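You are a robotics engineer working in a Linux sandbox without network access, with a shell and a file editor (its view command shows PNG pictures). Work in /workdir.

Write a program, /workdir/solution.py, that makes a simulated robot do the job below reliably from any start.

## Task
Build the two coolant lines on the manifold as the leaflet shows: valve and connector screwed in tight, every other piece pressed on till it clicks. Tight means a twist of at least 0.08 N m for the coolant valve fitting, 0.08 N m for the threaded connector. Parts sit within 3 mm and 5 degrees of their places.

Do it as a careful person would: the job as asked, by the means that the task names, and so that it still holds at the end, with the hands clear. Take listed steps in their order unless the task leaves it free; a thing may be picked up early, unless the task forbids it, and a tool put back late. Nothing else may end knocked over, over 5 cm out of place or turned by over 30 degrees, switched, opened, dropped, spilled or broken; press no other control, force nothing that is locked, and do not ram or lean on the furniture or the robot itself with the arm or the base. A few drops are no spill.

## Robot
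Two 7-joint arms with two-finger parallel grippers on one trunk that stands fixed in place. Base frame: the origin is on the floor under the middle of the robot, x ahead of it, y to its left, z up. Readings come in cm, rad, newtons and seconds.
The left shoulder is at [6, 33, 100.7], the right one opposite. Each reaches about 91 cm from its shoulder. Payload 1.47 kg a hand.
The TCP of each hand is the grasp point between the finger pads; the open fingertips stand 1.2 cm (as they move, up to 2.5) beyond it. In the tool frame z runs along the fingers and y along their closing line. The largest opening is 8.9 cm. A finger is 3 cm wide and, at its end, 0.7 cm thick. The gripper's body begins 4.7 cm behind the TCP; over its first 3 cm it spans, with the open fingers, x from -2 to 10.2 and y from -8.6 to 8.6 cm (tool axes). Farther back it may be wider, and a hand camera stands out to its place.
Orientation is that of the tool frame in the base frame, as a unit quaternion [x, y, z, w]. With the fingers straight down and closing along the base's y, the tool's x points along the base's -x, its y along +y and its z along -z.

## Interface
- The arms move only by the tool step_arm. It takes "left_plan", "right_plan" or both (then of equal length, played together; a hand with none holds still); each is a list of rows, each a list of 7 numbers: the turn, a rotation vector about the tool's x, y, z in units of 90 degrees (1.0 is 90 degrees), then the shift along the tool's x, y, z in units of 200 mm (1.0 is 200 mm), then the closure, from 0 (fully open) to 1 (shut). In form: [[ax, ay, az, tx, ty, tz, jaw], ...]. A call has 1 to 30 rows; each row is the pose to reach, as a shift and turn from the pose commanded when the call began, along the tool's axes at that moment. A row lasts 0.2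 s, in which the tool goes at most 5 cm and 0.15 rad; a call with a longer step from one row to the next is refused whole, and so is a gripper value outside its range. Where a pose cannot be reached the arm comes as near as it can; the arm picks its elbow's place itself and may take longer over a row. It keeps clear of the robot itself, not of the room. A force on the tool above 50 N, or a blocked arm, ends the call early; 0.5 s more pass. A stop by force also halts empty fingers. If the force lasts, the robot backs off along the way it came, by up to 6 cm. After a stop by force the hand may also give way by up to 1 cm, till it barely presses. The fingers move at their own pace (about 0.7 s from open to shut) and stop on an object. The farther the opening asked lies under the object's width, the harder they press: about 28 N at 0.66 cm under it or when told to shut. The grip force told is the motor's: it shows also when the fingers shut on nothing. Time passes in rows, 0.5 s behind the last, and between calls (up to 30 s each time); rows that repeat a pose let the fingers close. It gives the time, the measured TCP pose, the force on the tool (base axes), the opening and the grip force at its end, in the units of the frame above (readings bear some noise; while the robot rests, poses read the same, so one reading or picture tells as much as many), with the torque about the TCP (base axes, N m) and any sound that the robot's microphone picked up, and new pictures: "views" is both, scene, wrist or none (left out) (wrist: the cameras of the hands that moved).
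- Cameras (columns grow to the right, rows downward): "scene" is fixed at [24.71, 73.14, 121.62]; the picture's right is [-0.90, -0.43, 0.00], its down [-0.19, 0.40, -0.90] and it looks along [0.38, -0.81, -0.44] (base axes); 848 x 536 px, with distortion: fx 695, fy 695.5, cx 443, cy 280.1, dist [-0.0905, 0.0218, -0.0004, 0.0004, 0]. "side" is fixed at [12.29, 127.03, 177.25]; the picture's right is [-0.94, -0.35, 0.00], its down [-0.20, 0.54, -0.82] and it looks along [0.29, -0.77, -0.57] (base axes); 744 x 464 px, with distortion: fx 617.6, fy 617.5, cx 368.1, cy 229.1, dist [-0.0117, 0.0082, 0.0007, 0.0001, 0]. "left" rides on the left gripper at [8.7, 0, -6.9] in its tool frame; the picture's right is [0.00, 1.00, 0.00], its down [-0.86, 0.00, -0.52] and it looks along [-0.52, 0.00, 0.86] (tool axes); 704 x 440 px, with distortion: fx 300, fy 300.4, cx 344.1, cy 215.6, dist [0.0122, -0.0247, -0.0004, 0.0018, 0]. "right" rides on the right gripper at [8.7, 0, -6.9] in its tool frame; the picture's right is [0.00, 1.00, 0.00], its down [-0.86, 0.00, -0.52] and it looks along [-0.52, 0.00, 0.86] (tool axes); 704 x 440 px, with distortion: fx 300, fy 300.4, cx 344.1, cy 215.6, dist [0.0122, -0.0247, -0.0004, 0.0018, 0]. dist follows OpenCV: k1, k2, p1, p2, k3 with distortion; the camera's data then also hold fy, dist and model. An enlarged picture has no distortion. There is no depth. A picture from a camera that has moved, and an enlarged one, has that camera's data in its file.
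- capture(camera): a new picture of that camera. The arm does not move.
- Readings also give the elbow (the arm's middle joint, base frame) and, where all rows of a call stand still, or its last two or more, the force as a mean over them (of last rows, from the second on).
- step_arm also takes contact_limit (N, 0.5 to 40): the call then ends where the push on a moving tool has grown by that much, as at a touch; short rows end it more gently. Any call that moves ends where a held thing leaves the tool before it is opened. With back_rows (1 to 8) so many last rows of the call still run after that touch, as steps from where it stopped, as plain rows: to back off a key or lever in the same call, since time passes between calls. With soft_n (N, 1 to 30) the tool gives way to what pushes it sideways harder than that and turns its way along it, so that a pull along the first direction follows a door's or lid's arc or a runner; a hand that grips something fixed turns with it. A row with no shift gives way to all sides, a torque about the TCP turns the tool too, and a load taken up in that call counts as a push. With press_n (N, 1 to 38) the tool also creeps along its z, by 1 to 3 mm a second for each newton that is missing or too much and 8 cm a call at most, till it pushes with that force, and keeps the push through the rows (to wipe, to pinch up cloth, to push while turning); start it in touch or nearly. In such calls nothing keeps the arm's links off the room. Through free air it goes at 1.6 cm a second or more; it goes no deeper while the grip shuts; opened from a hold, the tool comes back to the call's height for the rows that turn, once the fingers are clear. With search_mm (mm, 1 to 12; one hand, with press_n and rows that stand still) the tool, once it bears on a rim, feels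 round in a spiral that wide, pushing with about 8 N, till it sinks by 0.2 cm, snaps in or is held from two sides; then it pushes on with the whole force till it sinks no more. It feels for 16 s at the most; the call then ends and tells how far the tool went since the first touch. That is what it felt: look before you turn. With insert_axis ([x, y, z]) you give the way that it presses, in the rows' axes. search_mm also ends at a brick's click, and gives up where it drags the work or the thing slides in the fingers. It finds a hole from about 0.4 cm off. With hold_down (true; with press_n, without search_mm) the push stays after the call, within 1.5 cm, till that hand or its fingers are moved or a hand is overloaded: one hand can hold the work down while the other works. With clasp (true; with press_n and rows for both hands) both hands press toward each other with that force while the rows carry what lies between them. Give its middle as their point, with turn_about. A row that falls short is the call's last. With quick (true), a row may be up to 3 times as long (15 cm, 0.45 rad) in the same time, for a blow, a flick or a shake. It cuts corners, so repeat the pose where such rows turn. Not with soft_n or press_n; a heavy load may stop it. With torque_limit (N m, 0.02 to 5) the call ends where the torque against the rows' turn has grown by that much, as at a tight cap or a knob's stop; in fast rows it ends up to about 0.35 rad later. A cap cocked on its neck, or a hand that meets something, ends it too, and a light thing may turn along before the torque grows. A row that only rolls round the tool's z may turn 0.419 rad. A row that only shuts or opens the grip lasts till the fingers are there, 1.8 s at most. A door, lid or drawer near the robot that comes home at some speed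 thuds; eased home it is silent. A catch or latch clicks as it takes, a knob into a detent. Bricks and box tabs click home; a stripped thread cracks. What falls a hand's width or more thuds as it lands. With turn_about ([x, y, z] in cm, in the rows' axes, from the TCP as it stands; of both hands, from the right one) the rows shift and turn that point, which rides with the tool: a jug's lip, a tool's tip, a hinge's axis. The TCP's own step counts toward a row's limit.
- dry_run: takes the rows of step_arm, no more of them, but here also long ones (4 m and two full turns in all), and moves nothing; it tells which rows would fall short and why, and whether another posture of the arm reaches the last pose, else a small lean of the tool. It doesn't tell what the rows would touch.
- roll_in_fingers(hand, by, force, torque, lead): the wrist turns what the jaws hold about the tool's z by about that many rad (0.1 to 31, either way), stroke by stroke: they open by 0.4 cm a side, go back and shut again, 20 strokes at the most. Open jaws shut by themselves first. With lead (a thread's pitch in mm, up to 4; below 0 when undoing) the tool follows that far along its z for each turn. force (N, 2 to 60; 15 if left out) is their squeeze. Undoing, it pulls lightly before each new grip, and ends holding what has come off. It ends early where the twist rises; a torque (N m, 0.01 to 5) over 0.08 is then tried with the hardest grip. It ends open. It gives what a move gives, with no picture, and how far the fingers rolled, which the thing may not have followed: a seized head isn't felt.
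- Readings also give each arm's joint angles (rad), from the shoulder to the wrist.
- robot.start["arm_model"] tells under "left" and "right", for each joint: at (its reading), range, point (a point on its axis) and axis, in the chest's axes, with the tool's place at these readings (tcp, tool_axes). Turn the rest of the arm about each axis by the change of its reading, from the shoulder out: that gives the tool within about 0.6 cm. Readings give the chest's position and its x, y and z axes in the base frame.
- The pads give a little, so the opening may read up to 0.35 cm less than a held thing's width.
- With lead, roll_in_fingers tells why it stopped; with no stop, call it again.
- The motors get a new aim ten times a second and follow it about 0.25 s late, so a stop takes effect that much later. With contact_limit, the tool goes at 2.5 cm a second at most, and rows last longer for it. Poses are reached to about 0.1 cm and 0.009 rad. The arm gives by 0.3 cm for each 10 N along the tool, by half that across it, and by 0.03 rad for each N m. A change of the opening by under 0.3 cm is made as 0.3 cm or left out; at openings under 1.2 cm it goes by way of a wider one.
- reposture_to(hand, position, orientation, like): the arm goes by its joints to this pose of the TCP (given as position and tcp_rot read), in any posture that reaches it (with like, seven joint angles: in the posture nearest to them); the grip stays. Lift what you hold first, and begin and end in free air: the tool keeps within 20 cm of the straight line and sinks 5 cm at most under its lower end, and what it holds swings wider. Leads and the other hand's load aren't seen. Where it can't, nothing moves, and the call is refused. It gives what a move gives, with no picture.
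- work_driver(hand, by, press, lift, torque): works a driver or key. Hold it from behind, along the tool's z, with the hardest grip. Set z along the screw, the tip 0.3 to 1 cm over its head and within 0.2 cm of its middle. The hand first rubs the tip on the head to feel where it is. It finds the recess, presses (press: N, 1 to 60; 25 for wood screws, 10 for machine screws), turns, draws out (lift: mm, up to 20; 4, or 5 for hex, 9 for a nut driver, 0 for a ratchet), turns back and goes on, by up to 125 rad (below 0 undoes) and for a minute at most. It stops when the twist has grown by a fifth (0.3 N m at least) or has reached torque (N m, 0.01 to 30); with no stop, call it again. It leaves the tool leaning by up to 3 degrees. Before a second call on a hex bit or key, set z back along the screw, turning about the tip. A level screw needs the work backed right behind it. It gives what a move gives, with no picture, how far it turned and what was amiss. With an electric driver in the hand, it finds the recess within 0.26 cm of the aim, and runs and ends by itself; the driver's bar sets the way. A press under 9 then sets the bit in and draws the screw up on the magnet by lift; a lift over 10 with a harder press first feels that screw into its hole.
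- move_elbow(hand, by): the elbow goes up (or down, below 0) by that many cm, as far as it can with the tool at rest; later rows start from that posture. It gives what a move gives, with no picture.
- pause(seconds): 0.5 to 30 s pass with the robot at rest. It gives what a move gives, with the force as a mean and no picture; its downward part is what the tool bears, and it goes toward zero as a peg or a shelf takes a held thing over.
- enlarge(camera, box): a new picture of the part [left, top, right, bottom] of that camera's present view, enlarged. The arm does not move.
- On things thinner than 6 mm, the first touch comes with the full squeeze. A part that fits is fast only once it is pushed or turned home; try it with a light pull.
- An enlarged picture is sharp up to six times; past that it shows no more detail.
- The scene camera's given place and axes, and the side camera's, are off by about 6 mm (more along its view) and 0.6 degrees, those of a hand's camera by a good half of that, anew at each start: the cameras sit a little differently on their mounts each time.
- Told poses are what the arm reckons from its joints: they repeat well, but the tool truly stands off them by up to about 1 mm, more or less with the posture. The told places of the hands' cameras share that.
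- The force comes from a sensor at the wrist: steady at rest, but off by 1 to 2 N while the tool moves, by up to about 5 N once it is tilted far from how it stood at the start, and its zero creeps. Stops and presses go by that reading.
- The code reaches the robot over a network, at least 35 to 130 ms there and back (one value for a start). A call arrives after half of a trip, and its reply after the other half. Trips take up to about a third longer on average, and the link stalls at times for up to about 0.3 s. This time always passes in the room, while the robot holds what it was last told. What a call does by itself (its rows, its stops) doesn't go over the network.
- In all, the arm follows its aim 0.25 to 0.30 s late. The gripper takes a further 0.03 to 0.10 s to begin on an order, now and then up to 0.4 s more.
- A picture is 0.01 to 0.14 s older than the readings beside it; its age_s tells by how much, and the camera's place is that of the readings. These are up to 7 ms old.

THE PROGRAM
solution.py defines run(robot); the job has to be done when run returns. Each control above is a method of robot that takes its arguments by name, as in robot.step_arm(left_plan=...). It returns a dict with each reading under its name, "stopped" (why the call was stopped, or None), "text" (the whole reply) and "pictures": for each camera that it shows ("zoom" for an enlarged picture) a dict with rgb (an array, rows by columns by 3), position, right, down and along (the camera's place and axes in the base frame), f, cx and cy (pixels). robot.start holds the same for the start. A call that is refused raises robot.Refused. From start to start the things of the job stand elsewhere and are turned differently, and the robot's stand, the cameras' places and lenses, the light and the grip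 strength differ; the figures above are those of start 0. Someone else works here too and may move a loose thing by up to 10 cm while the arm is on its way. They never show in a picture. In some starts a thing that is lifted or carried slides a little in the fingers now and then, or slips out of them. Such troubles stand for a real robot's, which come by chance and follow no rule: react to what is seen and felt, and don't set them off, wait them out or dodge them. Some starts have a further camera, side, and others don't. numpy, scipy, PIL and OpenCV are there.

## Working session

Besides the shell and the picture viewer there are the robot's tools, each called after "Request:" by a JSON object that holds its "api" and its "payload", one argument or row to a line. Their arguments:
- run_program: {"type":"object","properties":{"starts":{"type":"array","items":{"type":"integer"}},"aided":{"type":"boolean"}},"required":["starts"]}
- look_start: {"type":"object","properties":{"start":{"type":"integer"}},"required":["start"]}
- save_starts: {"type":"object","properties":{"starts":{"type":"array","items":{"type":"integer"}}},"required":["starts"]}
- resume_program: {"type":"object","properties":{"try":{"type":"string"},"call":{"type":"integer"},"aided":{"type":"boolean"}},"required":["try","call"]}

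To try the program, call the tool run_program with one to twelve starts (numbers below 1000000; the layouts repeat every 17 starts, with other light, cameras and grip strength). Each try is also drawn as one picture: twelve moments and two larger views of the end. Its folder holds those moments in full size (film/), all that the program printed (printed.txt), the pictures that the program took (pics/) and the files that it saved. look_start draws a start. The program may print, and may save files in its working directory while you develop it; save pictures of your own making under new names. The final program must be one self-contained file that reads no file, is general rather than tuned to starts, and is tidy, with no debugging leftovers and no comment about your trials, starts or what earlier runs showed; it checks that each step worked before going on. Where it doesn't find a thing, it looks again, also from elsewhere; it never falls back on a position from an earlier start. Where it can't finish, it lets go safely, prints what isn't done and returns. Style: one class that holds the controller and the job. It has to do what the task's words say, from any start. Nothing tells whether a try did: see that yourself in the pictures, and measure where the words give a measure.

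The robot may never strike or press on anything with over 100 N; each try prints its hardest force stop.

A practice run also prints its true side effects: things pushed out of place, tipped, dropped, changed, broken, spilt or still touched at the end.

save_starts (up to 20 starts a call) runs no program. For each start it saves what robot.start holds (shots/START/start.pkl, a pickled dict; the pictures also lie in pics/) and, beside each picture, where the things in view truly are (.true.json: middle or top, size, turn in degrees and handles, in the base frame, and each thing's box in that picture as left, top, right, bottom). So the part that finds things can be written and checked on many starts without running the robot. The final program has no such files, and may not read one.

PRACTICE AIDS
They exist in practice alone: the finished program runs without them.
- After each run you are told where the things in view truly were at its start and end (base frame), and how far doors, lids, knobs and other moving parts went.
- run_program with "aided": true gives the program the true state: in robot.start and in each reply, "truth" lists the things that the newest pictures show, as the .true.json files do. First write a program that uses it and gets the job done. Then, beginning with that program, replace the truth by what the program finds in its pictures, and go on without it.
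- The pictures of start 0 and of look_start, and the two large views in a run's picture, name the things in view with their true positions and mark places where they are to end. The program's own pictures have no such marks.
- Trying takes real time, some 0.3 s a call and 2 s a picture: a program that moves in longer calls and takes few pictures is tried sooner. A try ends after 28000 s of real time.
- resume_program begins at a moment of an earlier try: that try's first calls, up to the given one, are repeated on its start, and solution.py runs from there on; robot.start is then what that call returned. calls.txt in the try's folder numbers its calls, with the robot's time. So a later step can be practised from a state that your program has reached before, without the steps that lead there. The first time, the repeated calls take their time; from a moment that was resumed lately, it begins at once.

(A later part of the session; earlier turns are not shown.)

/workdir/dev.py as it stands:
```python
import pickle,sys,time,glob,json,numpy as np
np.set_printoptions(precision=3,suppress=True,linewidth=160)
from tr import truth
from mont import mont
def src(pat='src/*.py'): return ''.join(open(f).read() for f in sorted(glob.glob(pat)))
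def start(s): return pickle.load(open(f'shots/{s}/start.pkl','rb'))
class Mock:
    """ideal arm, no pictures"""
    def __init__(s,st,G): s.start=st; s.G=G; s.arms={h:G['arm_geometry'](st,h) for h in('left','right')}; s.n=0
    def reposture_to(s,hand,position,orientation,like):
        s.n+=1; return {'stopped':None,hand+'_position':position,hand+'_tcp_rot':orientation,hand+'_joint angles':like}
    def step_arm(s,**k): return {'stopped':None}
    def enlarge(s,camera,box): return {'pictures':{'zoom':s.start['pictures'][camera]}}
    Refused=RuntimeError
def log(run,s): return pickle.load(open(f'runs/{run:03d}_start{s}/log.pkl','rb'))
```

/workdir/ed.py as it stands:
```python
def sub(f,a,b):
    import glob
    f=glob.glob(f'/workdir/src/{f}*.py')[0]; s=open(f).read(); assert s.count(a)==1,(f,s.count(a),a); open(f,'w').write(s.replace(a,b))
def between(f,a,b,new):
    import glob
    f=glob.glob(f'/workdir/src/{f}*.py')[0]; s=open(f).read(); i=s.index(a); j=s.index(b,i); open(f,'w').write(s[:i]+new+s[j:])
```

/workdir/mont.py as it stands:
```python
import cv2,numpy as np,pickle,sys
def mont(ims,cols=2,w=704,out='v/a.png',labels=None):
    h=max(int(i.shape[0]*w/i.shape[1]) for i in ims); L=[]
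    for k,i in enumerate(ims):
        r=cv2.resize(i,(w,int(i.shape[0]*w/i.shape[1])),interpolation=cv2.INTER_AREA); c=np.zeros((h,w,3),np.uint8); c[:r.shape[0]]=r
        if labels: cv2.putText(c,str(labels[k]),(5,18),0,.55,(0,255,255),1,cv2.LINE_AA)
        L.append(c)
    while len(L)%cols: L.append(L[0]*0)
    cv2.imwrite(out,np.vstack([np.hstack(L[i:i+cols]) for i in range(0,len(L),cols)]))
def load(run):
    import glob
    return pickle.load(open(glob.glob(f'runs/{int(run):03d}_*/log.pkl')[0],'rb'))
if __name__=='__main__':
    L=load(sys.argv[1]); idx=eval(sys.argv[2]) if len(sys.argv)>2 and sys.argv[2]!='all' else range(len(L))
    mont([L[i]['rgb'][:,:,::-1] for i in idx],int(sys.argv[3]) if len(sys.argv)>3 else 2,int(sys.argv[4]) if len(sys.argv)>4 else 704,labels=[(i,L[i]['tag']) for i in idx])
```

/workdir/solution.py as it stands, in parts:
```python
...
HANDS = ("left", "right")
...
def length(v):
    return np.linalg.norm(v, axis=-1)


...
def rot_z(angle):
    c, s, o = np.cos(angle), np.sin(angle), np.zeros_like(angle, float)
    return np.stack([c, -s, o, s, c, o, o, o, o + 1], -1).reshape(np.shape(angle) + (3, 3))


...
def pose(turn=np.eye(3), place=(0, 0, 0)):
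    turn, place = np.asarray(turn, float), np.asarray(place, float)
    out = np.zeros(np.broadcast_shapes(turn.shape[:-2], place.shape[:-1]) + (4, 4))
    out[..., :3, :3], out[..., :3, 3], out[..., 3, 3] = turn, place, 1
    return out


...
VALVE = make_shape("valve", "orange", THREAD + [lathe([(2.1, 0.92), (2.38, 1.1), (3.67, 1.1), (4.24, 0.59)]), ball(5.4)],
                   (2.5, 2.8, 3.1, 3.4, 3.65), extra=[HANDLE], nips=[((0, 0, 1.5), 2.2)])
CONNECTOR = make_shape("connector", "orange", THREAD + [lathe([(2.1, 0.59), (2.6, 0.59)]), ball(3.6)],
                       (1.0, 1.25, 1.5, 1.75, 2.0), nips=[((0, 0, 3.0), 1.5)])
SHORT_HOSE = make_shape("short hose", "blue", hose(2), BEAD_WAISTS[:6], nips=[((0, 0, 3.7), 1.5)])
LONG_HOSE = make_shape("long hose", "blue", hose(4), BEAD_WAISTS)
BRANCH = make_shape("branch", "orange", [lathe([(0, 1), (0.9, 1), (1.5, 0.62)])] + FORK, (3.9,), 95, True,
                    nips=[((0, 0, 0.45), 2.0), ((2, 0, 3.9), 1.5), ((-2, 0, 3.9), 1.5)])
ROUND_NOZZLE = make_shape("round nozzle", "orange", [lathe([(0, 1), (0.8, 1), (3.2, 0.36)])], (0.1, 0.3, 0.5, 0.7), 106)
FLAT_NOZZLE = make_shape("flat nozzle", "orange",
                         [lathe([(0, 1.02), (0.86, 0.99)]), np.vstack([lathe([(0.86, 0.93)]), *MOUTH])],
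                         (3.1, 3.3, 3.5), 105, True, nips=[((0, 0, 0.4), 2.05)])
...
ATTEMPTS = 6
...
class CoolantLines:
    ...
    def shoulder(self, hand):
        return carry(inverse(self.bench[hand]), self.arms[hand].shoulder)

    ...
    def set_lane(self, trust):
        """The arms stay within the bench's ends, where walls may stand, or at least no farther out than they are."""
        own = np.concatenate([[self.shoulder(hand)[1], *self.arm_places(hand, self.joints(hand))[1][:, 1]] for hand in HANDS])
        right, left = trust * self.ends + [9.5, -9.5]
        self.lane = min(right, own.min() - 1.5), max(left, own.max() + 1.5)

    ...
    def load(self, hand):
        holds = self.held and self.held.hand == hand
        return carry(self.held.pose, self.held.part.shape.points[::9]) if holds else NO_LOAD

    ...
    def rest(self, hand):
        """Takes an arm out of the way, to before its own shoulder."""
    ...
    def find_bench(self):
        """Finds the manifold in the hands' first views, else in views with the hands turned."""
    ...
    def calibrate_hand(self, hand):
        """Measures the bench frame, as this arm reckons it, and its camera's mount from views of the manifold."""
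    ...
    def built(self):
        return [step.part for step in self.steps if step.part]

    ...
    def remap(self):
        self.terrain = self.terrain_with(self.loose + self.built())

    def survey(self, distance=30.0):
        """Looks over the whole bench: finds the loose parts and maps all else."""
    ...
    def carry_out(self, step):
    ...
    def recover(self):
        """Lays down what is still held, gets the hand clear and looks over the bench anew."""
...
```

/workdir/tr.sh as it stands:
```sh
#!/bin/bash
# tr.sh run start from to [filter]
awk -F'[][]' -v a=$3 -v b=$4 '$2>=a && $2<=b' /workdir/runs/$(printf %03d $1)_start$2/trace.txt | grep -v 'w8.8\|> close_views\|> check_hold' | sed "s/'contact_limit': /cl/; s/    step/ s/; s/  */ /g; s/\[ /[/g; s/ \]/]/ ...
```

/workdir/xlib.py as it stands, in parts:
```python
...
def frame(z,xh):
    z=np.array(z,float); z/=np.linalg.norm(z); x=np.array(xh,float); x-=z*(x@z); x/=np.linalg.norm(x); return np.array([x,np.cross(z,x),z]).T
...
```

```bash
cd /workdir && sed -n 330,740p src/g_class.py
```

```text
        self.terrain = self.terrain_with(self.loose + self.built())

    def survey(self, distance=30.0):
        """Looks over the whole bench: finds the loose parts and maps all else."""
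        stations = [((-3, beside, 0), (0, 0, -1)) for beside in (-29, 0, 29)]
        stations += [((7, beside, 0), (0, 0, -1)) for beside in (-16, 16)]
        stations += [((3, beside, 0), (0.6, 0.01 * beside, -1)) for beside in (-35, -11, 11, 33)]
        first = self.nearest_hand(self.tool(self.active)[:3, 3]) == "left"
        views, (height, width) = [], self.lens["left"]["rgb"].shape[:2]
        for target, sight in sorted(stations, key=lambda station: station[0][1], reverse=first):
            hand = self.nearest_hand(target)
            try:
                self.go_to_vantage(hand, self.vantages(hand, np.array(target, float), distance),
                                   lambda spot: 5 * angle_between(spot.sight, sight) + 1.5 * (1 + spot.turn[1, 1]))
            except Setback:
                continue
            views += [self.look(hand, (left * width, 0, (left + 0.57) * width, 0.68 * height)) for left in (0, 0.43)]
        if len(views) < 6:
            raise Setback("the bench cannot be looked over")
        front, back = free_depth(views)
        wanted = [step.shape for step in self.steps if not step.part]
        self.loose = find_parts(views, (BACK > front - 2) & (BACK < back + 1) & (BESIDE < 48), wanted, self.built())
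        self.ground = map_ground(views, front, back, self.loose + self.built())
        self.remap()

    def inspect(self, part, views):
        """Fits a loose part and its neighbours to near views."""
        everything = self.loose + self.built()
        for near in sorted(self.loose, key=lambda other: length(other.frame[:3, 3] - part.frame[:3, 3])):
            if length(carry(near.frame, near.shape.middle) - carry(part.frame, part.shape.middle)) < 7:
                trial = Record(shape=near.shape, frame=near.frame)
                if refine(trial, views, [other for other in everything if other is not near]) > 0.42:
                    near.frame = trial.frame
                elif near is part:
                    raise Setback(f"the {part.shape.name} is not where it was")
        self.remap()

    # ------------------------------------------------------------ planning

    def best_pinch(self, part, others, hands, for_fitting, sequel):
        """The best way for one of the hands to take a part that also allows what is to follow, or None.

        The sequel gives the worth of what follows, or None, from a hand, the part's pose in it and the width.
        """
        terrain = self.terrain_with(others)
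        options = pinches(part, terrain, for_fitting)
        for option in options:
            option.merit += 0.15 * min(self.setbacks, 3) * self.random.normal()
        plans, settled, worth = [], set(), {}
        for option in sorted(options, key=lambda option: -option.merit):
            held, attitude = inverse(option.tool) @ part.frame, np.round(option.tool[:3, :3], 2).tobytes()
            for hand in hands if attitude not in settled else ():
                key = hand, *np.round(8 * held[:3, 2]), *np.round(4 * held[:3, 3])
                if key not in worth:
                    worth[key] = sequel(hand, held, option.width)
                if worth[key] is not None:
                    settled.add(attitude)
                    found = self.posture(hand, option.tool, terrain=terrain)
                    if found and self.posture(hand, shifted(option.tool, 6 * Z), terrain=terrain):
                        plans.append(Record(**vars(option), hand=hand, joints=found.joints, held=held, fitting=for_fitting,
                                            value=option.merit + worth[key] - 0.4 * found.cost + 0.2 * (hand == self.active)))
            if len(plans) > 24:
                break
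        return max(plans, key=lambda plan: plan.value, default=None)

    def best_tool(self, hand, tools, terrain, near=None):
        """Of tool poses with their merit, the best one that the arm reaches, or None."""
        plans = []
        outward = unit((tools[0][0][:3, 3] - self.shoulder(hand)) * [1, 1, 0]) if tools else None
        for tool, merit in sorted(tools, key=lambda entry: -entry[1] - entry[0][:3, 2] @ outward):
            found = self.posture(hand, tool, near, terrain) if len(plans) < 5 else None
            if found and self.posture(hand, shifted(tool, 5 * Z), terrain=terrain):
                plans.append(Record(tool=tool, joints=found.joints, value=merit - 0.4 * found.cost))
        return max(plans, key=lambda plan: plan.value, default=None)

    def fitting_pinch(self, part, step, hands):
        """The best way to take a part from where it lies straight to its place, with the earlier steps done."""
        others = [other for other in self.loose if other is not part]
        others += [earlier.part or earlier for earlier in self.steps[:self.steps.index(step)]]
        terrain = self.terrain_with(others)

        def sequel(hand, held, width):
            plan = self.best_tool(hand, upright_tools(step, held, width, terrain), terrain)
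            return plan and plan.value

        return self.best_pinch(part, others, hands, True, sequel)

    def step_of(self, part):
        """The last step that may still need this part."""
        return [step for step in self.steps if step.shape is part.shape and not step.part][-1]

    def handy_places(self, part):
        """Some free spots and headings at which a part would lie ready for its step."""
        others = [other for other in self.loose if other is not part]
        heights, step, places = with_parts(self.ground, others + self.built()), self.step_of(part), []
        kept, self.loose = self.loose, others
        for spot in free_spots(heights, part.shape)[:8]:
            for heading in np.radians([0, 180, 90, 270, 45, 135, 225, 315]) if len(places) < 4 else ():
                trial = Record(shape=part.shape, frame=laid_down(part.shape, spot, heading, pose(rot(np.pi / 2 * X))))
                if headroom(spread(heights, 0.8), carry(trial.frame, part.shape.skin)) > -0.1 and len(places) < 4:
                    plan = self.fitting_pinch(trial, step, self.hands)
                    if plan and plan.merit > (1.0 if part.shape is FLAT_NOZZLE else 2.0):
                        places.append((spot, heading))
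        self.loose = kept
        return places

    def laying_tools(self, shape, places, held, width, terrain):
        """Tool poses that lay a held part down at these places, each with its merit."""
        tools = []
        for rank, (spot, heading) in enumerate(places):
            tool = laid_down(shape, spot, heading, held) @ inverse(held)
            drop = max(0, TIP_GAP - headroom(terrain.fingers[2], carry(tool, finger_sweep(round(width, 1)))))
            if drop < 0.5 and headroom(terrain.hand, carry(tool, hand_points(round(width + 1, 1))[1])) > 0.6:
                tools.append((shifted(tool, drop * Z), -0.1 * rank - 2 * drop))
        return tools

    def moving_pinch(self, part, places, hands):
        """The best way to take a part to one of these places."""
        others = [other for other in self.loose if other is not part] + self.built()
        terrain = self.terrain_with(others)

        def sequel(hand, held, width):
            plan = self.best_tool(hand, self.laying_tools(part.shape, places, held, width, terrain), terrain)
            return plan and plan.value

        return self.best_pinch(part, others, hands, False, sequel)

    def ease(self, part, others):
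        """The merit of the best way to pick a part up at all among these others."""
        plan = self.best_pinch(part, others, self.hands, False, lambda *_: 0.0)
        return plan.merit if plan else -np.inf

    # ------------------------------------------------------------ handling

    def take(self, part, planner):
        """Looks closely at a loose part and picks it up as the planner (given the hands to choose from) says."""
        plan = planner(self.hands)
        if plan is None:
            return False
        hand, middle = plan.hand, carry(part.frame, part.shape.middle)
        views = self.close_views(hand, middle, 7.0, 0.87)
        self.inspect(part, views)
        plan = planner([hand])
        if plan is None:
            return False
        self.hover(hand, plan.tool, plan.joints, 5.5)
        views.append(self.look_at(hand, middle, 7.0))
        if coverage(part.shape, part.frame, views[-1]) < 0.7:
            raise Setback(f"the {part.shape.name} has been moved")
        self.grip(hand, plan.opening)
        self.move_freely(hand, shifted(plan.tool, -2.2 * plan.down))
        shallow = plan.depth < 0.3
        self.move_freely(hand, shifted(plan.tool, -0.5 * plan.down), 0.5) if shallow else None
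        touched = self.glide(hand, shifted(plan.tool, 0.35 * shallow * plan.down), 0.06 if shallow else 0.25, contact_limit=3)
        miss = (self.tool(hand) - plan.tool)[:3, 3]
        if touched:
            self.glide(hand, shifted(self.tool(hand), -0.02 * plan.down))
        if -miss @ plan.down > max(0.2, plan.depth - 0.3):
            raise Setback(f"the fingers met something beside the {part.shape.name}")
        self.grip(hand, 0.0)
        if not -0.5 - 0.8 * (part.shape is VALVE) < self.width(hand) - plan.width < 0.3 + 0.8 * (part.shape is VALVE):
            raise Setback(f"the fingers did not close on the {part.shape.name}")
        slid = (self.tool(hand) - plan.tool)[:3, 3] @ plan.tool[:3, :3] * [1, 0, 1]
        self.held = Record(hand=hand, part=part, pose=shifted(plan.held, -slid), width=self.width(hand))
        if part.shape is VALVE and plan.fitting:
            self.held.pose[1, 3] = np.sign(self.held.pose[1, 1]) * (self.held.width / 2 - 1.08)
        self.loose.remove(part)
        self.remap()
        self.move_freely(hand, shifted(self.tool(hand), -1.5 * plan.down), 0.5)
        self.rise(hand, 3.5)
        self.check_hold()
        return True

    def check_hold(self):
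        """Makes sure that the part is still in the fingers, and sees how it sits there."""
        hand, shape = self.held.hand, self.held.part.shape
        if abs(self.width(hand) - self.held.width) > 0.5:
            raise Setback(f"the {shape.name} slipped out of the fingers")
        tool = self.tool(hand)
        frame = tool @ self.held.pose
        view = self.look_at(hand, carry(frame, shape.middle), shape.radius + 1.2)
        firm = np.array([0.7, 0.7 if shape is VALVE else 3.0, 0.7, 2.5, 2.5, 2.5])[:, None] * np.kron(np.eye(2), tool[:3, :3].T)
        for spreads in ((0.6, 0.4, 0.3, 0.2), (0.15, 0.1, 0.07, 0.07, 0.05)):
            frame = fit(shape, frame, evidence(shape, frame, [view], self.loose + self.built(), 2 * spreads[0]), spreads, firm)
        if coverage(shape, frame, view) < 0.35:
            raise Setback(f"the {shape.name} is not seen in the fingers")
        self.held.pose = inverse(tool) @ frame

    def release(self):
        """Opens the fingers, and tells where the part is left."""
        hand, part = self.held.hand, self.held.part
        part.frame, self.held = self.tool(hand) @ self.held.pose, None
        self.grip(hand, min(WIDEST, self.width(hand) + 0.15 + 2 * PLAY))
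        return part

    def lay_down(self, places):
        hand = self.held.hand
        tools = self.laying_tools(self.held.part.shape, places, self.held.pose, self.held.width, self.terrain)
        plan = self.best_tool(hand, tools, self.terrain, self.joints(hand))
        if plan is None:
            raise Setback(f"no place to lay the {self.held.part.shape.name} down")
        self.hover(hand, plan.tool, plan.joints, 4.0)
        self.move_freely(hand, shifted(plan.tool, 1.2 * Z))
        self.glide(hand, shifted(plan.tool, -0.1 * Z), 0.15, contact_limit=2.5)
        self.loose.append(self.release())
        self.remap()
        self.rise(hand, 4.0)

    def relocate(self, part, depth=2):
        """Moves a part to where it lies ready for its step, after any neighbour that is in the fingers' way."""
        places = self.handy_places(part)
        if not places:
            raise Setback(f"no free place for the {part.shape.name}")
        if self.take(part, lambda hands: self.moving_pinch(part, places, hands)):
            self.lay_down(places)
            return
        others = [other for other in self.loose if other is not part]
        near = [other for other in others if length(other.frame[:3, 3] - part.frame[:3, 3]) < 10]
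        if not near or not depth:
            raise Setback(f"the fingers cannot get at the {part.shape.name}")
        self.relocate(max(near, key=lambda gone: (self.ease(part, [o for o in others if o is not gone] + self.built()),
                                                  -length(gone.frame[:3, 3] - part.frame[:3, 3]))), depth - 1)

    def make_way(self, step):
        """Moves away the parts that could no longer be picked up once this step's part stands."""
        for part in list(self.loose):
            if length(part.frame[:2, 3] - step.frame[:2, 3]) < 17 and self.step_of(part) is not step:
                after = self.ease(part, self.built() + [step])
                if after < 1.5 and after < self.ease(part, self.built()) - 0.4:
                    self.relocate(part)

    def fetch(self, step):
        for _ in range(4):
            parts = [part for part in self.loose if part.shape is step.shape]
            if not parts:
                raise Setback(f"the {step.shape.name} is not to be found")
            parts.sort(key=lambda part: length(part.frame[:2, 3]))
            for part in parts:
                if self.take(part, lambda hands: self.fitting_pinch(part, step, hands)):
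                    return
            self.relocate(parts[0])
        raise Setback(f"the {step.shape.name} cannot be taken in a way that fits")

    def set_on(self, step):
        """Stands the held part in its port or on its ball; one that goes on a ball is pressed as hard as the grip bears."""
        hand, name = self.held.hand, step.shape.name
        plan = self.best_tool(hand, upright_tools(step, self.held.pose, self.held.width, self.terrain), self.terrain, self.joints(hand))
        if plan is None:
            raise Setback(f"the {name} is not held in a way that fits")
        foot = plan.tool @ self.held.pose
        self.hover(hand, plan.tool, plan.joints, 3.0)
        self.move_freely(hand, shifted(plan.tool, 2.5 * Z))
        self.check_hold()
        options = [tool for tool, _ in upright_tools(step, self.held.pose, self.held.width, self.terrain)]
        goal = min(options, key=lambda tool: length(rot_vector(tool[:3, :3] @ plan.tool[:3, :3].T)), default=None)
        if goal is None or length(rot_vector(goal[:3, :3] @ plan.tool[:3, :3].T)) > 0.6:
            raise Setback(f"the {name} has slid in the fingers")
        self.move_freely(hand, shifted(goal, 1.8 * Z), 0.5)
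        self.move_freely(hand, shifted(goal, 1.3 * Z), 0.25)
        self.glide(hand, shifted(goal, -0.25 * Z), 0.1, contact_limit=4)

        def standing_high():
            return (self.tool(hand) @ self.held.pose - foot)[2, 3] > 0.25 + SEATED * bool(step.below)

        if standing_high():
            self.feel_in(hand, 8, 4)
        if standing_high():
            raise Setback(f"the {name} did not find its place")
        clicks = self.clicks
        if step.below:
            self.glide(hand, shifted(self.tool(hand), -0.55 * Z), 0.04, contact_limit=22)
        step.part, step.done = self.release(), self.clicks > clicks
        step.part.frame[:3, 3] = foot[:3, 3]
        self.remap()
        self.rise(hand, 2.0)

    def reach_down(self, place, turns, opening, twist=0.0):
        """Brings a hand above a place, fingertips down, in one of these headings; it may have to twist from there."""
        plans = []
        for hand, turn in product(self.hands, turns):
            tool = pose(rot_z(turn) @ TOOL_DOWN, place + fingertip(opening) * Z)
            found = [self.posture(hand, turned(tool, rot_z(share * twist), place), terrain=self.terrain) for share in (0, 0.5, 1)]
            if all(found) and abs(found[0].joints - found[2].joints).max() < abs(twist) + 0.8:
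                plans.append((sum(f.cost for f in found) / 3 + 0.1 * length(found[0].joints - self.joints(hand))
                              - 0.5 * (hand == self.active), hand, tool, found[0].joints))
        if not plans:
            raise Setback("no arm reaches the place from above")
        _, hand, tool, joints = min(plans, key=lambda plan: plan[0])
        self.use(hand)
        self.hover(hand, tool, joints, 3.0)
        self.grip(hand, opening)
        return hand, tool

    def screw_in(self, step):
        """Takes a fitting that stands in its port by its ball and tightens it.

        The thread takes a whole number of turns, so a valve is first turned backward till its handle is in front.
        """
        turn = step.frame[:3, :3] @ step.part.frame[:3, :3].T
        twist = np.arctan2(turn[1, 0], turn[0, 0])
        fresh = step.part.frame[2, 3] > step.frame[2, 3] + 0.3
        twist = twist % (2 * np.pi) if step.shape is VALVE and fresh and abs(twist) > 0.05 else 0.0
        strokes = int(np.ceil(twist / 2.0))
        stroke, nip = twist / max(strokes, 1), step.part.frame[2, 3] + step.shape.height - 1.25
        hand, tool = self.reach_down(np.array([*step.frame[:2, 3], nip]), np.radians(np.arange(0, 360, 30)), 2.8, stroke)
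        self.move_freely(hand, shifted(tool, 1.5 * Z))
        self.move_freely(hand, tool, 0.3)
        for left in range(strokes, -1, -1):
            self.grip(hand, 0.0)
            if abs(self.width(hand) - 1.45) > 0.25:
                raise Setback(f"the fingers did not close on the {step.shape.name}'s ball")
            if left:
                self.glide(hand, turned(tool, rot_z(stroke), tool[:3, 3]))
                self.grip(hand, 2.5)
                self.glide(hand, tool)
        for _ in range(3):
            reply = self.call("roll_in_fingers", hand=hand, by=25, force=15, torque=TIGHT_NM, lead=THREAD_PITCH_MM)
            self.aim[hand], step.done = self.told(hand), "rose to the torque" in reply["text"]
            if step.done or self.width(hand) < 1:
                break
        self.grip(hand, 3.0)
        self.rise(hand, 2.0)

    def press_on(self, step):
        """Presses a part that sits on its ball down with the fingertips, till it clicks."""
        top = step.frame[:3, 3] + step.shape.height * Z
        turns = np.radians([0, 180] if step.shape.wide else np.arange(0, 360, 30))
        hand, tool = self.reach_down(top, turns, 3.3 if step.shape is BRANCH else 0.0)
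        self.move_freely(hand, shifted(tool, 0.8 * Z))
        clicks = self.clicks
        for force in (26, 12):
            if self.clicks == clicks:
                self.glide(hand, shifted(tool, -1.4 * Z), 0.07, contact_limit=force)
        step.done = self.clicks > clicks
        self.glide(hand, shifted(tool, 1.5 * Z))
        self.rise(hand, 1.0)

    def examine(self, step):
        """Looks at a step's place, notes how its part stands there, and tells how far that is from finished."""
        middle = carry(step.frame, step.shape.middle)
        views = self.close_views(self.nearest_hand(middle), middle, step.shape.radius + 2.5, 0.55)
        part, others = Record(shape=step.shape, frame=step.part.frame), [part for part in self.built() if part is not step.part]
        score = refine(part, views, others + self.loose, 0.4)
        offset = (part.frame - step.frame)[:3, 3]
        turn = step.frame[:3, :3].T @ part.frame[:3, :3]
        found = Record(score=score, aside=length(offset[:2]), high=offset[2], tilt=angle_between(turn[:, 2], Z),
                       twist=np.arctan(turn[1, 0] / turn[0, 0]))
        step.part.frame = part.frame
        if score < 0.3 or found.aside > 0.4 or found.high > 0.75 or found.tilt > 0.25:
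            step.part, step.done = None, False
            raise Setback(f"the {step.shape.name} does not stand in its place")
        self.remap()
        return found

    def carry_out(self, step):
        if step.part is None:
            self.make_way(step)
            self.fetch(step)
            self.set_on(step)
        if not step.done:
            self.examine(step)
            (self.press_on if step.below else self.screw_in)(step)
        if self.examine(step).high > 0.25 or not step.done:
            step.done = False
            raise Setback(f"the {step.shape.name} is not home")

    def recover(self):
        """Lays down what is still held, gets the hand clear and looks over the bench anew."""
        hand = self.active
        if self.held and self.width(hand) > 0.5:
            self.glide(hand, self.above(hand, self.tool(hand), 1.0))
            spots = free_spots(with_parts(self.ground, self.loose + self.built()), self.held.part.shape)
            self.lay_down(list(product(spots[:4], np.radians(np.arange(0, 360, 45)))))
        self.held = None
        if self.opening[hand] == 0:
            self.grip(hand, self.width(hand) + 2 * PLAY)
        self.glide(hand, self.above(hand, self.tool(hand), 1.0), contact_limit=15)
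        self.survey(30.0 - 3 * (self.setbacks % 3))

    def run(self):
        self.find_bench()
        for hand in sorted(HANDS, key=lambda hand: -length(self.shoulder(hand))):
            if length(self.shoulder(hand)[:2]) < 78:
                self.calibrate_hand(hand)
        self.set_lane(1.0)
        self.survey()
        for step in self.steps:
            for self.setbacks in range(ATTEMPTS):
                try:
                    if self.setbacks:
                        self.recover()
                    self.carry_out(step)
                    break
                except Setback as setback:
                    print(f"Setback: {setback}.")
            else:
                break
        for hand in HANDS:
            self.rest(hand)
        undone = [step.shape.name for step in self.steps if not step.done]
        print("Not done: " + ", ".join(undone) if undone else "Both coolant lines are built.")


def run(robot):
    CoolantLines(robot).run()
```

```bash
cd /workdir && cat dbg.py an.py; cat tr.py
```

```text
# ---- development harness
import pickle,time,traceback
STOP=None; TRIES=6
def _wrap(s,name,show=None):
    f=getattr(s,name)
    def g(*a,**k):
        t=time.process_time(); d=' '.join(x.shape.name if hasattr(x,'shape') and hasattr(x.shape,'name') else x for x in a if isinstance(x,str) or isinstance(x,Record))
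        s.LOG(f"> {name} {d}"); s.tag.append(name)
        try: r=f(*a,**k)
        finally: s.tag.pop()
        if show: s.LOG(f"< {name} {d} {show(r)} cpu{time.process_time()-t:.1f}")
        return r
    setattr(s,name,g)
def run(robot):
    np.set_printoptions(precision=2,suppress=True,linewidth=200)
    s=CoolantLines(robot); pics=[]; lines=[]; s.tag=['top']; N=[0]; snaps=[]
    s.LOG=lambda m: lines.append(f"[{N[0]}] {m}")
    raw=s.call
    def call(c,**k):
        N[0]+=1
        try: r=raw(c,**k)
        except Setback:
            s.LOG(f"refused {c} {k} from {s.joints(k.get('hand','left'))}"); raise
        h=k.get('hand') or k.get('camera') or ('left' if 'left_plan' in k else 'right')
        if c=='enlarge':
            p=dict(r['pictures']['zoom']); p['rgb']=cv2.imencode('.jpg',p['rgb'][:,:,::-1],[1,97,cv2.IMWRITE_JPEG_SAMPLING_FACTOR,0x111111])[1]
            p.update(hand=h,tag='/'.join(s.tag[1:]),w=s.width(h),bench=s.bench[h],mount=s.mount[h],white=s.white[h],n=N[0],tool=s.tool(h),truth=r.get('truth'),
                     parts=[(q.shape.name,q.frame.copy()) for q in s.loose+s.built()],held=s.held and (s.held.part.shape.name,s.held.pose.copy())); pics.append(p)
        elif c!='reposture_to' or r['stopped']:
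            ex=[l for l in r['text'].splitlines() if not l.startswith(('left','right','clock','chest'))]
            s.LOG(f"   {c[:4]} {h[0]} { {a:b for a,b in k.items() if a in('contact_limit','press_n','search_mm')} or ''} p{s.tool(h)[:3,3]} F{np.array(r[h+'_ft_force'])@s.bench[h][:3,:3]} w{s.width(h)} g{r[h+'_gripper_force']} {' '.join(ex).replace('the force on the tool changed by as much as was asked','TOUCH').split('; the commanded pose')[0][:230]} {' '.join(l for l in ex if 'heard' in l)}")
        return r
    s.call=call
    rr=s.rows
    def rows(h,steps,**o):
        r=rr(h,steps,**o); e=inverse(s.bench[h])@s.aim[h]; lines[-1]+=f" aim-p{(e-s.tool(h))[:3,3]}"; return r
    s.rows=rows
    P=lambda p: p and f"{p.hand} merit{p.merit:.2f} val{p.value:.2f} w{p.width:.2f} d{p.depth:.2f} z{p.tool[:3,2]} axis{p.held[:3,2]} foot{p.held[:3,3]}"
    for n in('take','relocate','lay_down','set_on','screw_in','press_on','recover','close_views','carry_out'): _wrap(s,n)
    _wrap(s,'calibrate_hand',lambda r:[(h,s.bench[h][:3,3]) for h in s.hands])
    def sv(r): snaps.append((s.ground,[(q.shape.name,q.frame.copy()) for q in s.loose],dict(s.bench),s.lane,list(s.hands))); return [(q.shape.name[:3],round(q.score,2)) for q in s.loose]
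    _wrap(s,'survey',sv); _wrap(s,'handy_places',lambda r:[(a,round(b,1)) for a,b in r])
    _wrap(s,'check_hold',lambda r:f"axis{s.held.pose[:3,2]} x{s.held.pose[:3,0]} foot{s.held.pose[:3,3]}")
    _wrap(s,'examine',lambda r:{k:round(float(v),3) for k,v in vars(r).items()})
    for n in('fitting_pinch','moving_pinch'):
        def mk(f,n=n):
            def g(*a):
                r=f(*a)
                if s.tag[-1]!='handy_places': s.LOG(f"  {n} {P(r)}")
                return r
            return g
        setattr(s,n,mk(getattr(s,n)))
    import builtins
    globals()['print']=lambda *a:(s.LOG('!! '+' '.join(map(str,a))),builtins.print(f'[{N[0]}]',*a))
    globals()['ATTEMPTS']=TRIES
    if STOP is not None:
        class Halt(BaseException): pass
        f=s.carry_out
        def co(step):
            if s.steps.index(step)>=STOP: raise Halt()
            f(step)
        s.carry_out=co
    try: s.run()
    except BaseException as e:
        if type(e).__name__!='Halt': builtins.print(traceback.format_exc()[-900:])
    builtins.print('calls',N[0],'clock',round(s.state['clock']),'cpu',round(time.process_time()))
    open('trace.txt','w').write('\n'.join(lines)); pickle.dump(dict(pics=pics,snaps=snaps),open('log.pkl','wb'))
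from dev import *
exec(src('src/[a-f]*.py')); exec(src('src/g*.py'))
ALLS=[VALVE,CONNECTOR,SHORT_HOSE,LONG_HOSE,BRANCH,ROUND_NOZZLE,ROUND_NOZZLE,FLAT_NOZZLE]; SH={s.name:s for s in ALLS}
def V(p):
    q=dict(p); q['rgb']=cv2.imdecode(p['rgb'],1)[:,:,::-1]; v=make_view(q,p['white'],p['mount'],p['w'],p['bench']); v.p=p; return v
def parts_of(L): return [Record(shape=SH[n],frame=f) for n,f in L]
def hshow(H):
    im=cv2.applyColorMap((np.sqrt(np.clip(H,0,12)/12)*255).astype(np.uint8),cv2.COLORMAP_TURBO); im[H<0]=0
    return im[70:280][::-1,::-1]
def draw(v,parts=None):
    im=np.clip(v.rgb*1.6,0,255).astype(np.uint8)[:,:,::-1].copy()
    if parts is None:
        parts=parts_of(v.p['parts'])
        if v.p['held']: parts.append(Record(shape=SH[v.p['held'][0]],frame=v.p['tool']@v.p['held'][1]))
    for p in parts:
        for cc in cv2.findContours(covered(v,[p]),cv2.RETR_LIST,1)[0]: cv2.polylines(im,[cc],True,(255,255,255),1)
    return im
def show(run,s,idx,cols=3,w=500):
    P=log(run,s)['pics']; mont([draw(V(P[i])) for i in idx],cols,w,labels=[f"{i} c{P[i]['n']} {P[i]['tag'][-28:]}" for i in idx])
def listing(run,s):
    print(' '.join(f"{i}:c{p['n']}:{p['tag'].split('/')[-1][:6]}" for i,p in enumerate(log(run,s)['pics']) if p['tag'] not in('survey','calibrate_hand')))
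if __name__=='__main__':
    a=sys.argv
    if len(a)==3: listing(int(a[1]),int(a[2]))
    else: show(int(a[1]),int(a[2]),eval(a[3]),*map(int,a[4:]))
import json,glob
def truth(s):
    out=[]
    for f in sorted(glob.glob(f'shots/{s}/pics/*.true.json')):
        for t in json.load(open(f))['things']:
            t={k:v for k,v in t.items() if k!='box'}
            if t not in out: out.append(t)
    return out
if __name__=='__main__':
  for s in range(17):
    print('==',s)
    for t in sorted(truth(s),key=lambda t:t['name']):
        if s==0 or any(k in t['name'] for k in ('hose','nozzle','valve','conn','branch','manif')):
            print('  ',t['name'][:14].ljust(14),t['centre'],t['yaw'],t['tilt'],t['foot_top_z'] if s<2 else '', {k:v for k,v in t.items() if k not in('name','centre','yaw','tilt','foot_top_z','size')} or '', t['size'] if s==0 else '')
```

```bash
cd /workdir && python an.py 24 2 && ./tr.sh 24 2 60 200 | grep -v '{cl8}.*aim' | sed 's/aim-p.*//' | cut -c1-260
```

```text
32:c82:close_ 33:c84:close_ 34:c86:take 35:c93:check_ 36:c98:check_ 37:c109:close_ 38:c113:close_ 39:c129:close_ 40:c133:close_ 41:c137:close_ 42:c139:close_ 43:c142:take 44:c149:check_ 45:c158:close_ 46:c160:close_ 47:c162:take 48:c169:check_ 49:c176:check_ 50:c186:close_ 51:c189:close_ 52:c201:close_ 53:c204:close_ 54:c208:close_ 55:c211:close_ 56:c214:take 57:c221:check_ 58:c225:check_
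[78] < survey [('bra', 0.89), ('fla', 0.91), ('rou', 0.96), ('rou', 0.94), ('val', 0.79), ('con', 0.89), ('lon', 0.8), ('sho', 0.83)] cpu17.6
[78] > carry_out valve
[78] > take valve
[78] fitting_pinch left merit2.89 val3.70 w3.22 d0.79 z[0.01 -0.34 -0.94] axis[0.95 0. -0.33] foot[-3. 0.51 2.86]
[84] fitting_pinch left merit2.03 val2.97 w3.16 d0.35 z[0. -0.17 -0.98] axis[0.98 0. -0.18] foot[-2.94 0.48 2.25]
[87] s l p[11.91 21.98 8.36] F[0. -0.5 -0.3] w4.32 g0.0 
[89] s l {cl3} p[11.93 21.96 2.83] F[0. -0.2 -0.2] w4.32 g0.0 
[90] s l p[11.93 21.95 2.83] F[0. -0.4 -0.2] w3.17 g27.9 
[93] < check_hold axis[0.98 -0.01 -0.18] x[-0.16 -0.41 -0.9] foot[-2.94 0.55 2.26] cpu0.0
[93] > set_on valve
[98] < check_hold axis[0.98 -0. -0.18] x[-0.16 -0.41 -0.9] foot[-3.01 0.37 2.19] cpu0.1
[101] s l {cl4} p[-1.65 4.12 6.85] F[-0.4 -0.4 0.3] w3.17 g27.5 stopped in row 13 (left hand): TOUCH 
[102] s l {'press_n': 8, 'search_mm': 4} p[-1.7 4.09 6.59] F[-0.5 0.2 1.1] w3.17 g27.5 the left tool went since the first touch: [0.0, 0.01, -0.02] stopped in row 3 (left hand): it sank and bears agai
[103] s l p[-1.7 4.08 6.59] F[-0.1 0.4 0.9] w4.03 g0.2 
[104] > examine valve
[113] < examine valve {'score': 0.626, 'aside': 0.032, 'high': 0.538, 'tilt': 0.002, 'twist': 1.37} cpu0.7
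[113] > screw_in valve
[115] s l p[0.03 3.58 12.88] F[0.3 -0.2 -0.4] w2.77 g0.1 
[118] s l p[-0.09 3.57 9.86] F[-2.6 -1.1 0.8] w1.49 g28.7 
[119] s l p[0.06 3.52 9.87] F[1.2 -3.2 -0.1] w1.49 g27.7 
[120] s l p[0. 3.61 9.88] F[0.1 -0.8 -0.2] w2.57 g0.1 
[121] s l p[0. 3.61 9.87] F[0.3 -0.2 -0.2] w2.57 g0.0 
[122] s l p[-0.07 3.56 9.84] F[-2.5 -1.1 0.2] w1.49 g27.7 
[123] roll l p[-0.01 3.46 9.44] F[-0.1 -0.4 -0.3] w2.24 g0.2 fingers rolled: 18.151 strokes: 7 
[124] roll l p[0.09 3.49 9.49] F[0. -0.3 -0.2] w2.24 g0.0 fingers rolled: 0.541 strokes: 2 stopped: the twist at the wrist rose to the torque asked for 
[125] s l p[0.09 3.49 9.49] F[-0.1 -0.1 -0.2] w2.97 g0.1 
[126] > examine valve
[133] < examine valve {'score': 0.552, 'aside': 0.014, 'high': 0.1, 'tilt': 0.004, 'twist': 1.232} cpu0.7
[133] > carry_out connector
[133] > take connector
[133] fitting_pinch None
[133] > relocate connector
[133] > handy_places connector
[133] < handy_places connector [(array([-0. , 22.2, 1.]), np.float64(0.0)), (array([-0. , 22.2, 1.]), np.float64(3.1)), (array([-0. , 22.2, 1.]), np.float64(1.6)), (array([-0. , 22.2, 1.]), np.float64
[133] > take connector
[133] moving_pinch left merit2.00 val2.15 w3.60 d0.71 z[-0.01 0.02 -1.] axis[0. -1. 0.] foot[0.65 1.8 1.7]
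[139] moving_pinch left merit2.12 val2.27 w3.60 d0.58 z[-0.32 -0.13 -0.94] axis[0. -1. -0.] foot[0.92 1.8 1.73]
[143] s l p[-6.17 -4.18 8.44] F[0.3 -0.3 -0.1] w4.75 g0.1 
[145] s l {cl3} p[-6.16 -4.15 2.95] F[0.3 -0.4 -0.1] w4.75 g0.0 
[146] s l p[-6.17 -4.15 2.94] F[0.3 -0.3 -0.4] w3.6 g28.0 
[149] < check_hold axis[0. -1. 0.01] x[-0.94 -0. 0.34] foot[0.92 1.79 1.72] cpu0.0
[149] > lay_down 
[153] s l {cl2.5} p[-0. 23.15 3.87] F[0.4 0. 0.5] w3.6 g27.7 stopped in row 10 (left hand): TOUCH 
[154] s l p[-0. 23.15 3.87] F[-0.1 -0.2 0.1] w4.49 g0.1 
[155] > take connector
[155] fitting_pinch left merit2.67 val3.36 w2.07 d0.67 z[-0.17 -0. -0.98] axis[0.98 0. -0.18] foot[-2.45 0. 2.13]
[160] fitting_pinch left merit2.29 val2.95 w1.99 d0.52 z[-0.17 -0. -0.98] axis[0.99 0. -0.17] foot[-2.42 0. 2.28]
[163] s l p[1.06 22. 9.35] F[0.2 -0.5 -0.3] w3.17 g0.0 
[165] s l {cl3} p[1.06 21.99 3.78] F[0.1 -0.4 -0.2] w3.17 g0.0 
[166] s l p[1.07 21.99 3.82] F[0.3 -0.4 0.7] w2.21 g27.9 
[169] < check_hold axis[0.99 -0.02 -0.16] x[0.05 -0.91 0.42] foot[-2.4 0.02 2.31] cpu0.1
[169] > set_on connector
[176] < check_hold axis[0.99 -0.04 -0.16] x[0.03 -0.91 0.42] foot[-2.43 0.04 2.27] cpu0.1
[179] s l {cl4} p[-1.73 -3.01 6.37] F[-0.1 0.4 1.4] w2.21 g27.4 stopped in row 13 (left hand): TOUCH 
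[180] s l {'press_n': 8, 'search_mm': 4} p[-1.72 -3. 5.81] F[-1.8 1.9 8.7] w2.21 g27.7 the left tool went since the first touch: [0.05, 0.16, -0.09] 
[181] s l p[-1.72 -3. 5.81] F[-0.2 0.5 0.6] w3.04 g0.0 
[182] > examine connector
[189] < examine connector {'score': 0.428, 'aside': 0.207, 'high': 0.517, 'tilt': 0.074, 'twist': -0.818} cpu0.6
[189] > screw_in connector
[191] s l p[-0. -3.59 11.03] F[0.2 0. -0.1] w2.77 g0.0 
[194] s l p[-0.07 -3.67 8.03] F[-2.1 -1. 0.3] w1.49 g27.6 
[195] roll l p[0.02 -3.76 7.55] F[0.1 -0.2 -0.1] w2.24 g0.0 fingers rolled: 18.326 strokes: 7 
[196] roll l p[0.02 -3.74 7.51] F[0.2 -0.3 0.3] w2.24 g0.1 fingers rolled: 0.471 strokes: 2 stopped: the twist at the wrist rose to the torque asked for 
[197] s l p[0.02 -3.75 7.51] F[0.4 -0.5 0.] w3.04 g0.0 
[198] > examine connector
```

```bash
cd /workdir && ls runs/024_start2 runs/024_start2/film; cat runs/024_start2/printed.txt | head -40; cat dev.py
```

```text
runs/024_start2:
calls.txt
film
film.png
log.pkl
pics
printed.txt
solution.py
trace.txt

runs/024_start2/film:
00_0s.png
01_18s.png
02_45s.png
03_66s.png
04_90s.png
05_108s.png
06_149s.png
07_178s.png
08_278s.png
09_331s.png
10_464s.png
11_541s.png
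[225] Setback: the short hose has slid in the fingers.
[230] Not done: short hose, branch, round nozzle, round nozzle, long hose, flat nozzle
calls 230 clock 541 cpu 40
import pickle,sys,time,glob,json,numpy as np
np.set_printoptions(precision=3,suppress=True,linewidth=160)
from tr import truth
from mont import mont
def src(pat='src/*.py'): return ''.join(open(f).read() for f in sorted(glob.glob(pat)))
def start(s): return pickle.load(open(f'shots/{s}/start.pkl','rb'))
class Mock:
    """ideal arm, no pictures"""
    def __init__(s,st,G): s.start=st; s.G=G; s.arms={h:G['arm_geometry'](st,h) for h in('left','right')}; s.n=0
    def reposture_to(s,hand,position,orientation,like):
        s.n+=1; return {'stopped':None,hand+'_position':position,hand+'_tcp_rot':orientation,hand+'_joint angles':like}
    def step_arm(s,**k): return {'stopped':None}
    def enlarge(s,camera,box): return {'pictures':{'zoom':s.start['pictures'][camera]}}
    Refused=RuntimeError
def log(run,s): return pickle.load(open(f'runs/{run:03d}_start{s}/log.pkl','rb'))
```

```bash
cd /workdir && python an.py 24 2 '[37,38,39,40,50,51,52,53,57,58]' 4 450
```

```text
(no output)
```

View /workdir/v/a.png

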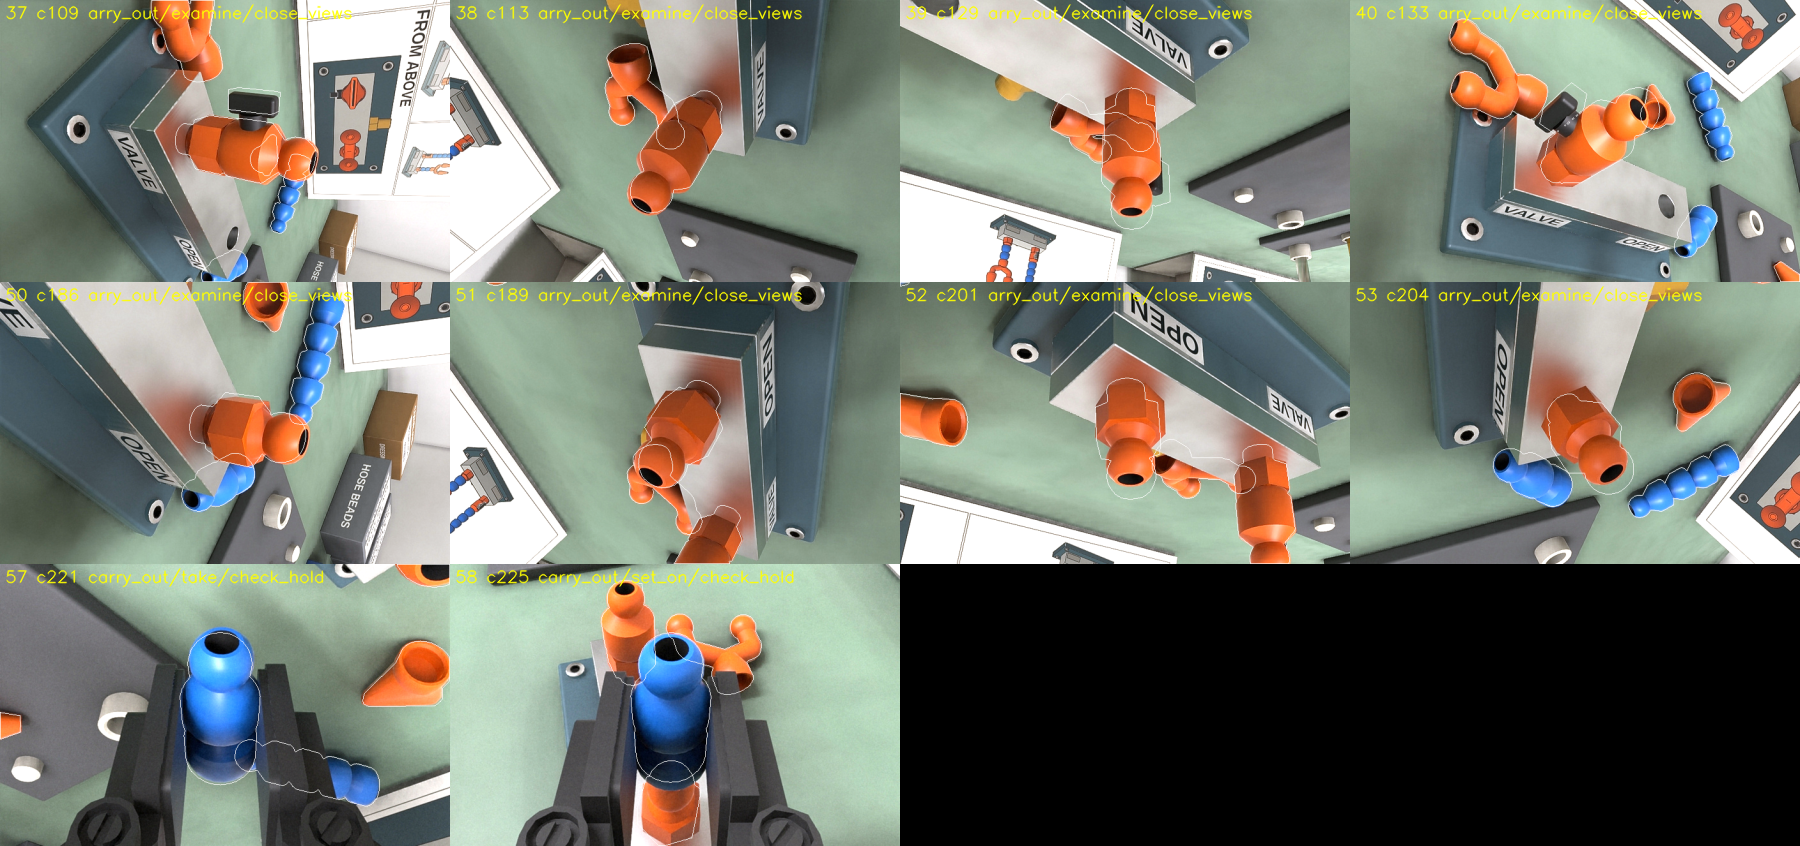

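```bash
cd /workdir && python - <<'E'
s=open('dbg.py').read()
s=s.replace("STOP=None; TRIES=6","""STOP=None; TRIES=6; RESUME=None; EXP=None
import io,zlib
_SH={x.name:x for x in(VALVE,CONNECTOR,SHORT_HOSE,LONG_HOSE,BRANCH,ROUND_NOZZLE,FLAT_NOZZLE)}
_KEYS=('white','mount','bench','opening','aim','hands','active','ends','lane','steps','loose','held','ground','clicks','state')
class _P(pickle.Pickler):
    def persistent_id(s,o):
        if o is Record: return 'Record'
        return o.name if isinstance(o,Record) and hasattr(o,'skin') else None
class _U(pickle.Unpickler):
    def persistent_load(s,n): return Record if n=='Record' else _SH[n]
def _save(s):
    d={k:getattr(s,k) for k in _KEYS}; d['state']={k:v for k,v in d['state'].items() if k not in('pictures','text')}
    b=io.BytesIO(); _P(b).dump(d); return zlib.compress(b.getvalue(),1)
def _load(s,b):
    for k,v in _U(io.BytesIO(zlib.decompress(b))).load().items(): setattr(s,k,v)
    s.remap()
""")
s=s.replace("""s.LOG(f"> {name} {d}"); s.tag.append(name)""","""s.LOG(f"> {name} {d}"); s.tag.append(name)
        if name not in('close_views','handy_places'): s.STATES[s.N[0]]=_save(s)""")
s=s.replace("s.LOG=lambda m:","s.STATES={}; s.N=N\n    s.LOG=lambda m:")
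s=s.replace("""F{np.array(r[h+'_ft_force'])@s.bench[h][:3,:3]} ""","""F{np.array(r[h+'_ft_force'])@s.bench[h][:3,:3]} Tz{r[h+'_ft_torque'][2]} """)
s=s.replace("    try: s.run()\n","""    try:
        if RESUME:
            import base64
            _load(s,base64.b64decode(RESUME[1])); N[0]=RESUME[0]
            if EXP: EXP(s,robot)
            else: s.build()
        else: s.run()
""")
s=s.replace("dict(pics=pics,snaps=snaps)","dict(pics=pics,snaps=snaps,states=s.STATES)")
open('dbg.py','w').write(s)
E
cat > rs.sh <<'E'
#!/bin/bash
# rs.sh RUN START CALL [expfile] [settings]
cd /workdir; R=$(python -c "
import pickle,base64
print('RESUME=(%d,%r)'%($3,base64.b64encode(pickle.load(open('runs/%03d_start$2/log.pkl'%$1,'rb'))['states'][$3])))")
(cat src/*.py dbg.py; echo "$R"; [ -n "$4" ] && cat $4; echo "${5}") > solution.py; python -c "import ast;ast.parse(open('solution.py').read())"
E
chmod +x rs.sh
python - <<'E'
from ed import *
between('g',"    def run(self):","def run(robot):",'''    def prepare(self):
        self.find_bench()
        for hand in sorted(HANDS, key=lambda hand: -length(self.shoulder(hand))):
            if length(self.shoulder(hand)[:2]) < 78:
                self.calibrate_hand(hand)
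        self.set_lane(1.0)
        self.survey()

    def build(self):
        for step in self.steps:
            for self.setbacks in range(0 if step.done else ATTEMPTS):
                try:
                    if self.setbacks:
                        self.recover()
                    self.carry_out(step)
                    break
                except Setback as setback:
                    print(f"Setback: {setback}.")
            if not step.done:
                break
        for hand in HANDS:
            self.rest(hand)

    def run(self):
        self.prepare()
        self.build()
        undone = [step.shape.name for step in self.steps if not step.done]
        print("Not done: " + ", ".join(undone) if undone else "Both coolant lines are built.")


''')
# built parts stand at their nominal places in the map
sub('g',"""        step.part.frame = part.frame
        if score""","""        step.part.frame = pose(rot_z(np.arctan2(turn[1, 0], turn[0, 0])) @ step.frame[:3, :3], step.frame[:3, 3] + max(found.high, 0) * Z)
        if score""")
E
./tr.sh 24 2 198 230 | grep -v '{cl8}.*aim' | sed 's/aim-p.*//' | cut -c1-260; cat runs/024_start2/calls.txt | sed -n 112,125p | cut -c1-200
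```

```text
[198] > examine connector
[204] < examine connector {'score': 0.569, 'aside': 0.163, 'high': 0.102, 'tilt': 0.054, 'twist': -0.488} cpu0.3
[204] > carry_out short hose
[204] > take short hose
[204] fitting_pinch right merit3.16 val3.62 w2.00 d0.72 z[0.13 -0.12 -0.98] axis[0.99 0. -0.17] foot[-1.41 -0. 2.09]
[211] fitting_pinch right merit3.16 val3.83 w2.00 d0.76 z[0.13 -0.12 -0.98] axis[0.98 -0. -0.17] foot[-1.42 0. 2.06]
[215] s r p[0.74 -10.12 8.32] F[0.3 0.1 0.1] w3.17 g0.1 
[217] s r {cl3} p[0.77 -10.09 2.86] F[0. 0.3 0.3] w3.17 g0.1 
[218] s r p[0.77 -10.09 2.87] F[0.1 -0. 0.4] w2.01 g27.8 
[221] < check_hold axis[0.98 0.01 -0.21] x[0.01 -1. 0.] foot[-1.28 -0.01 2.34] cpu0.1
[221] > set_on short hose
[225] < check_hold axis[0.98 0.02 -0.22] x[0.02 -1. 0.] foot[-1.27 -0.03 2.38] cpu0.1
[225] !! Setback: the short hose has slid in the fingers.
[230] !! Not done: short hose, branch, round nozzle, round nozzle, long hose, flat nozzle
112 179.5 s reposture_to
113 179.6 s enlarge
114 181.5 s reposture_to
115 183.1 s step_arm
116 184.5 s step_arm
117 186.5 s step_arm
118 187.9 s step_arm
119 191.8 s step_arm
120 193.0 s step_arm
121 196.8 s step_arm
122 198.0 s step_arm
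123 257.6 s roll_in_fingers
124 277.8 s roll_in_fingers
125 279.1 s step_arm
```

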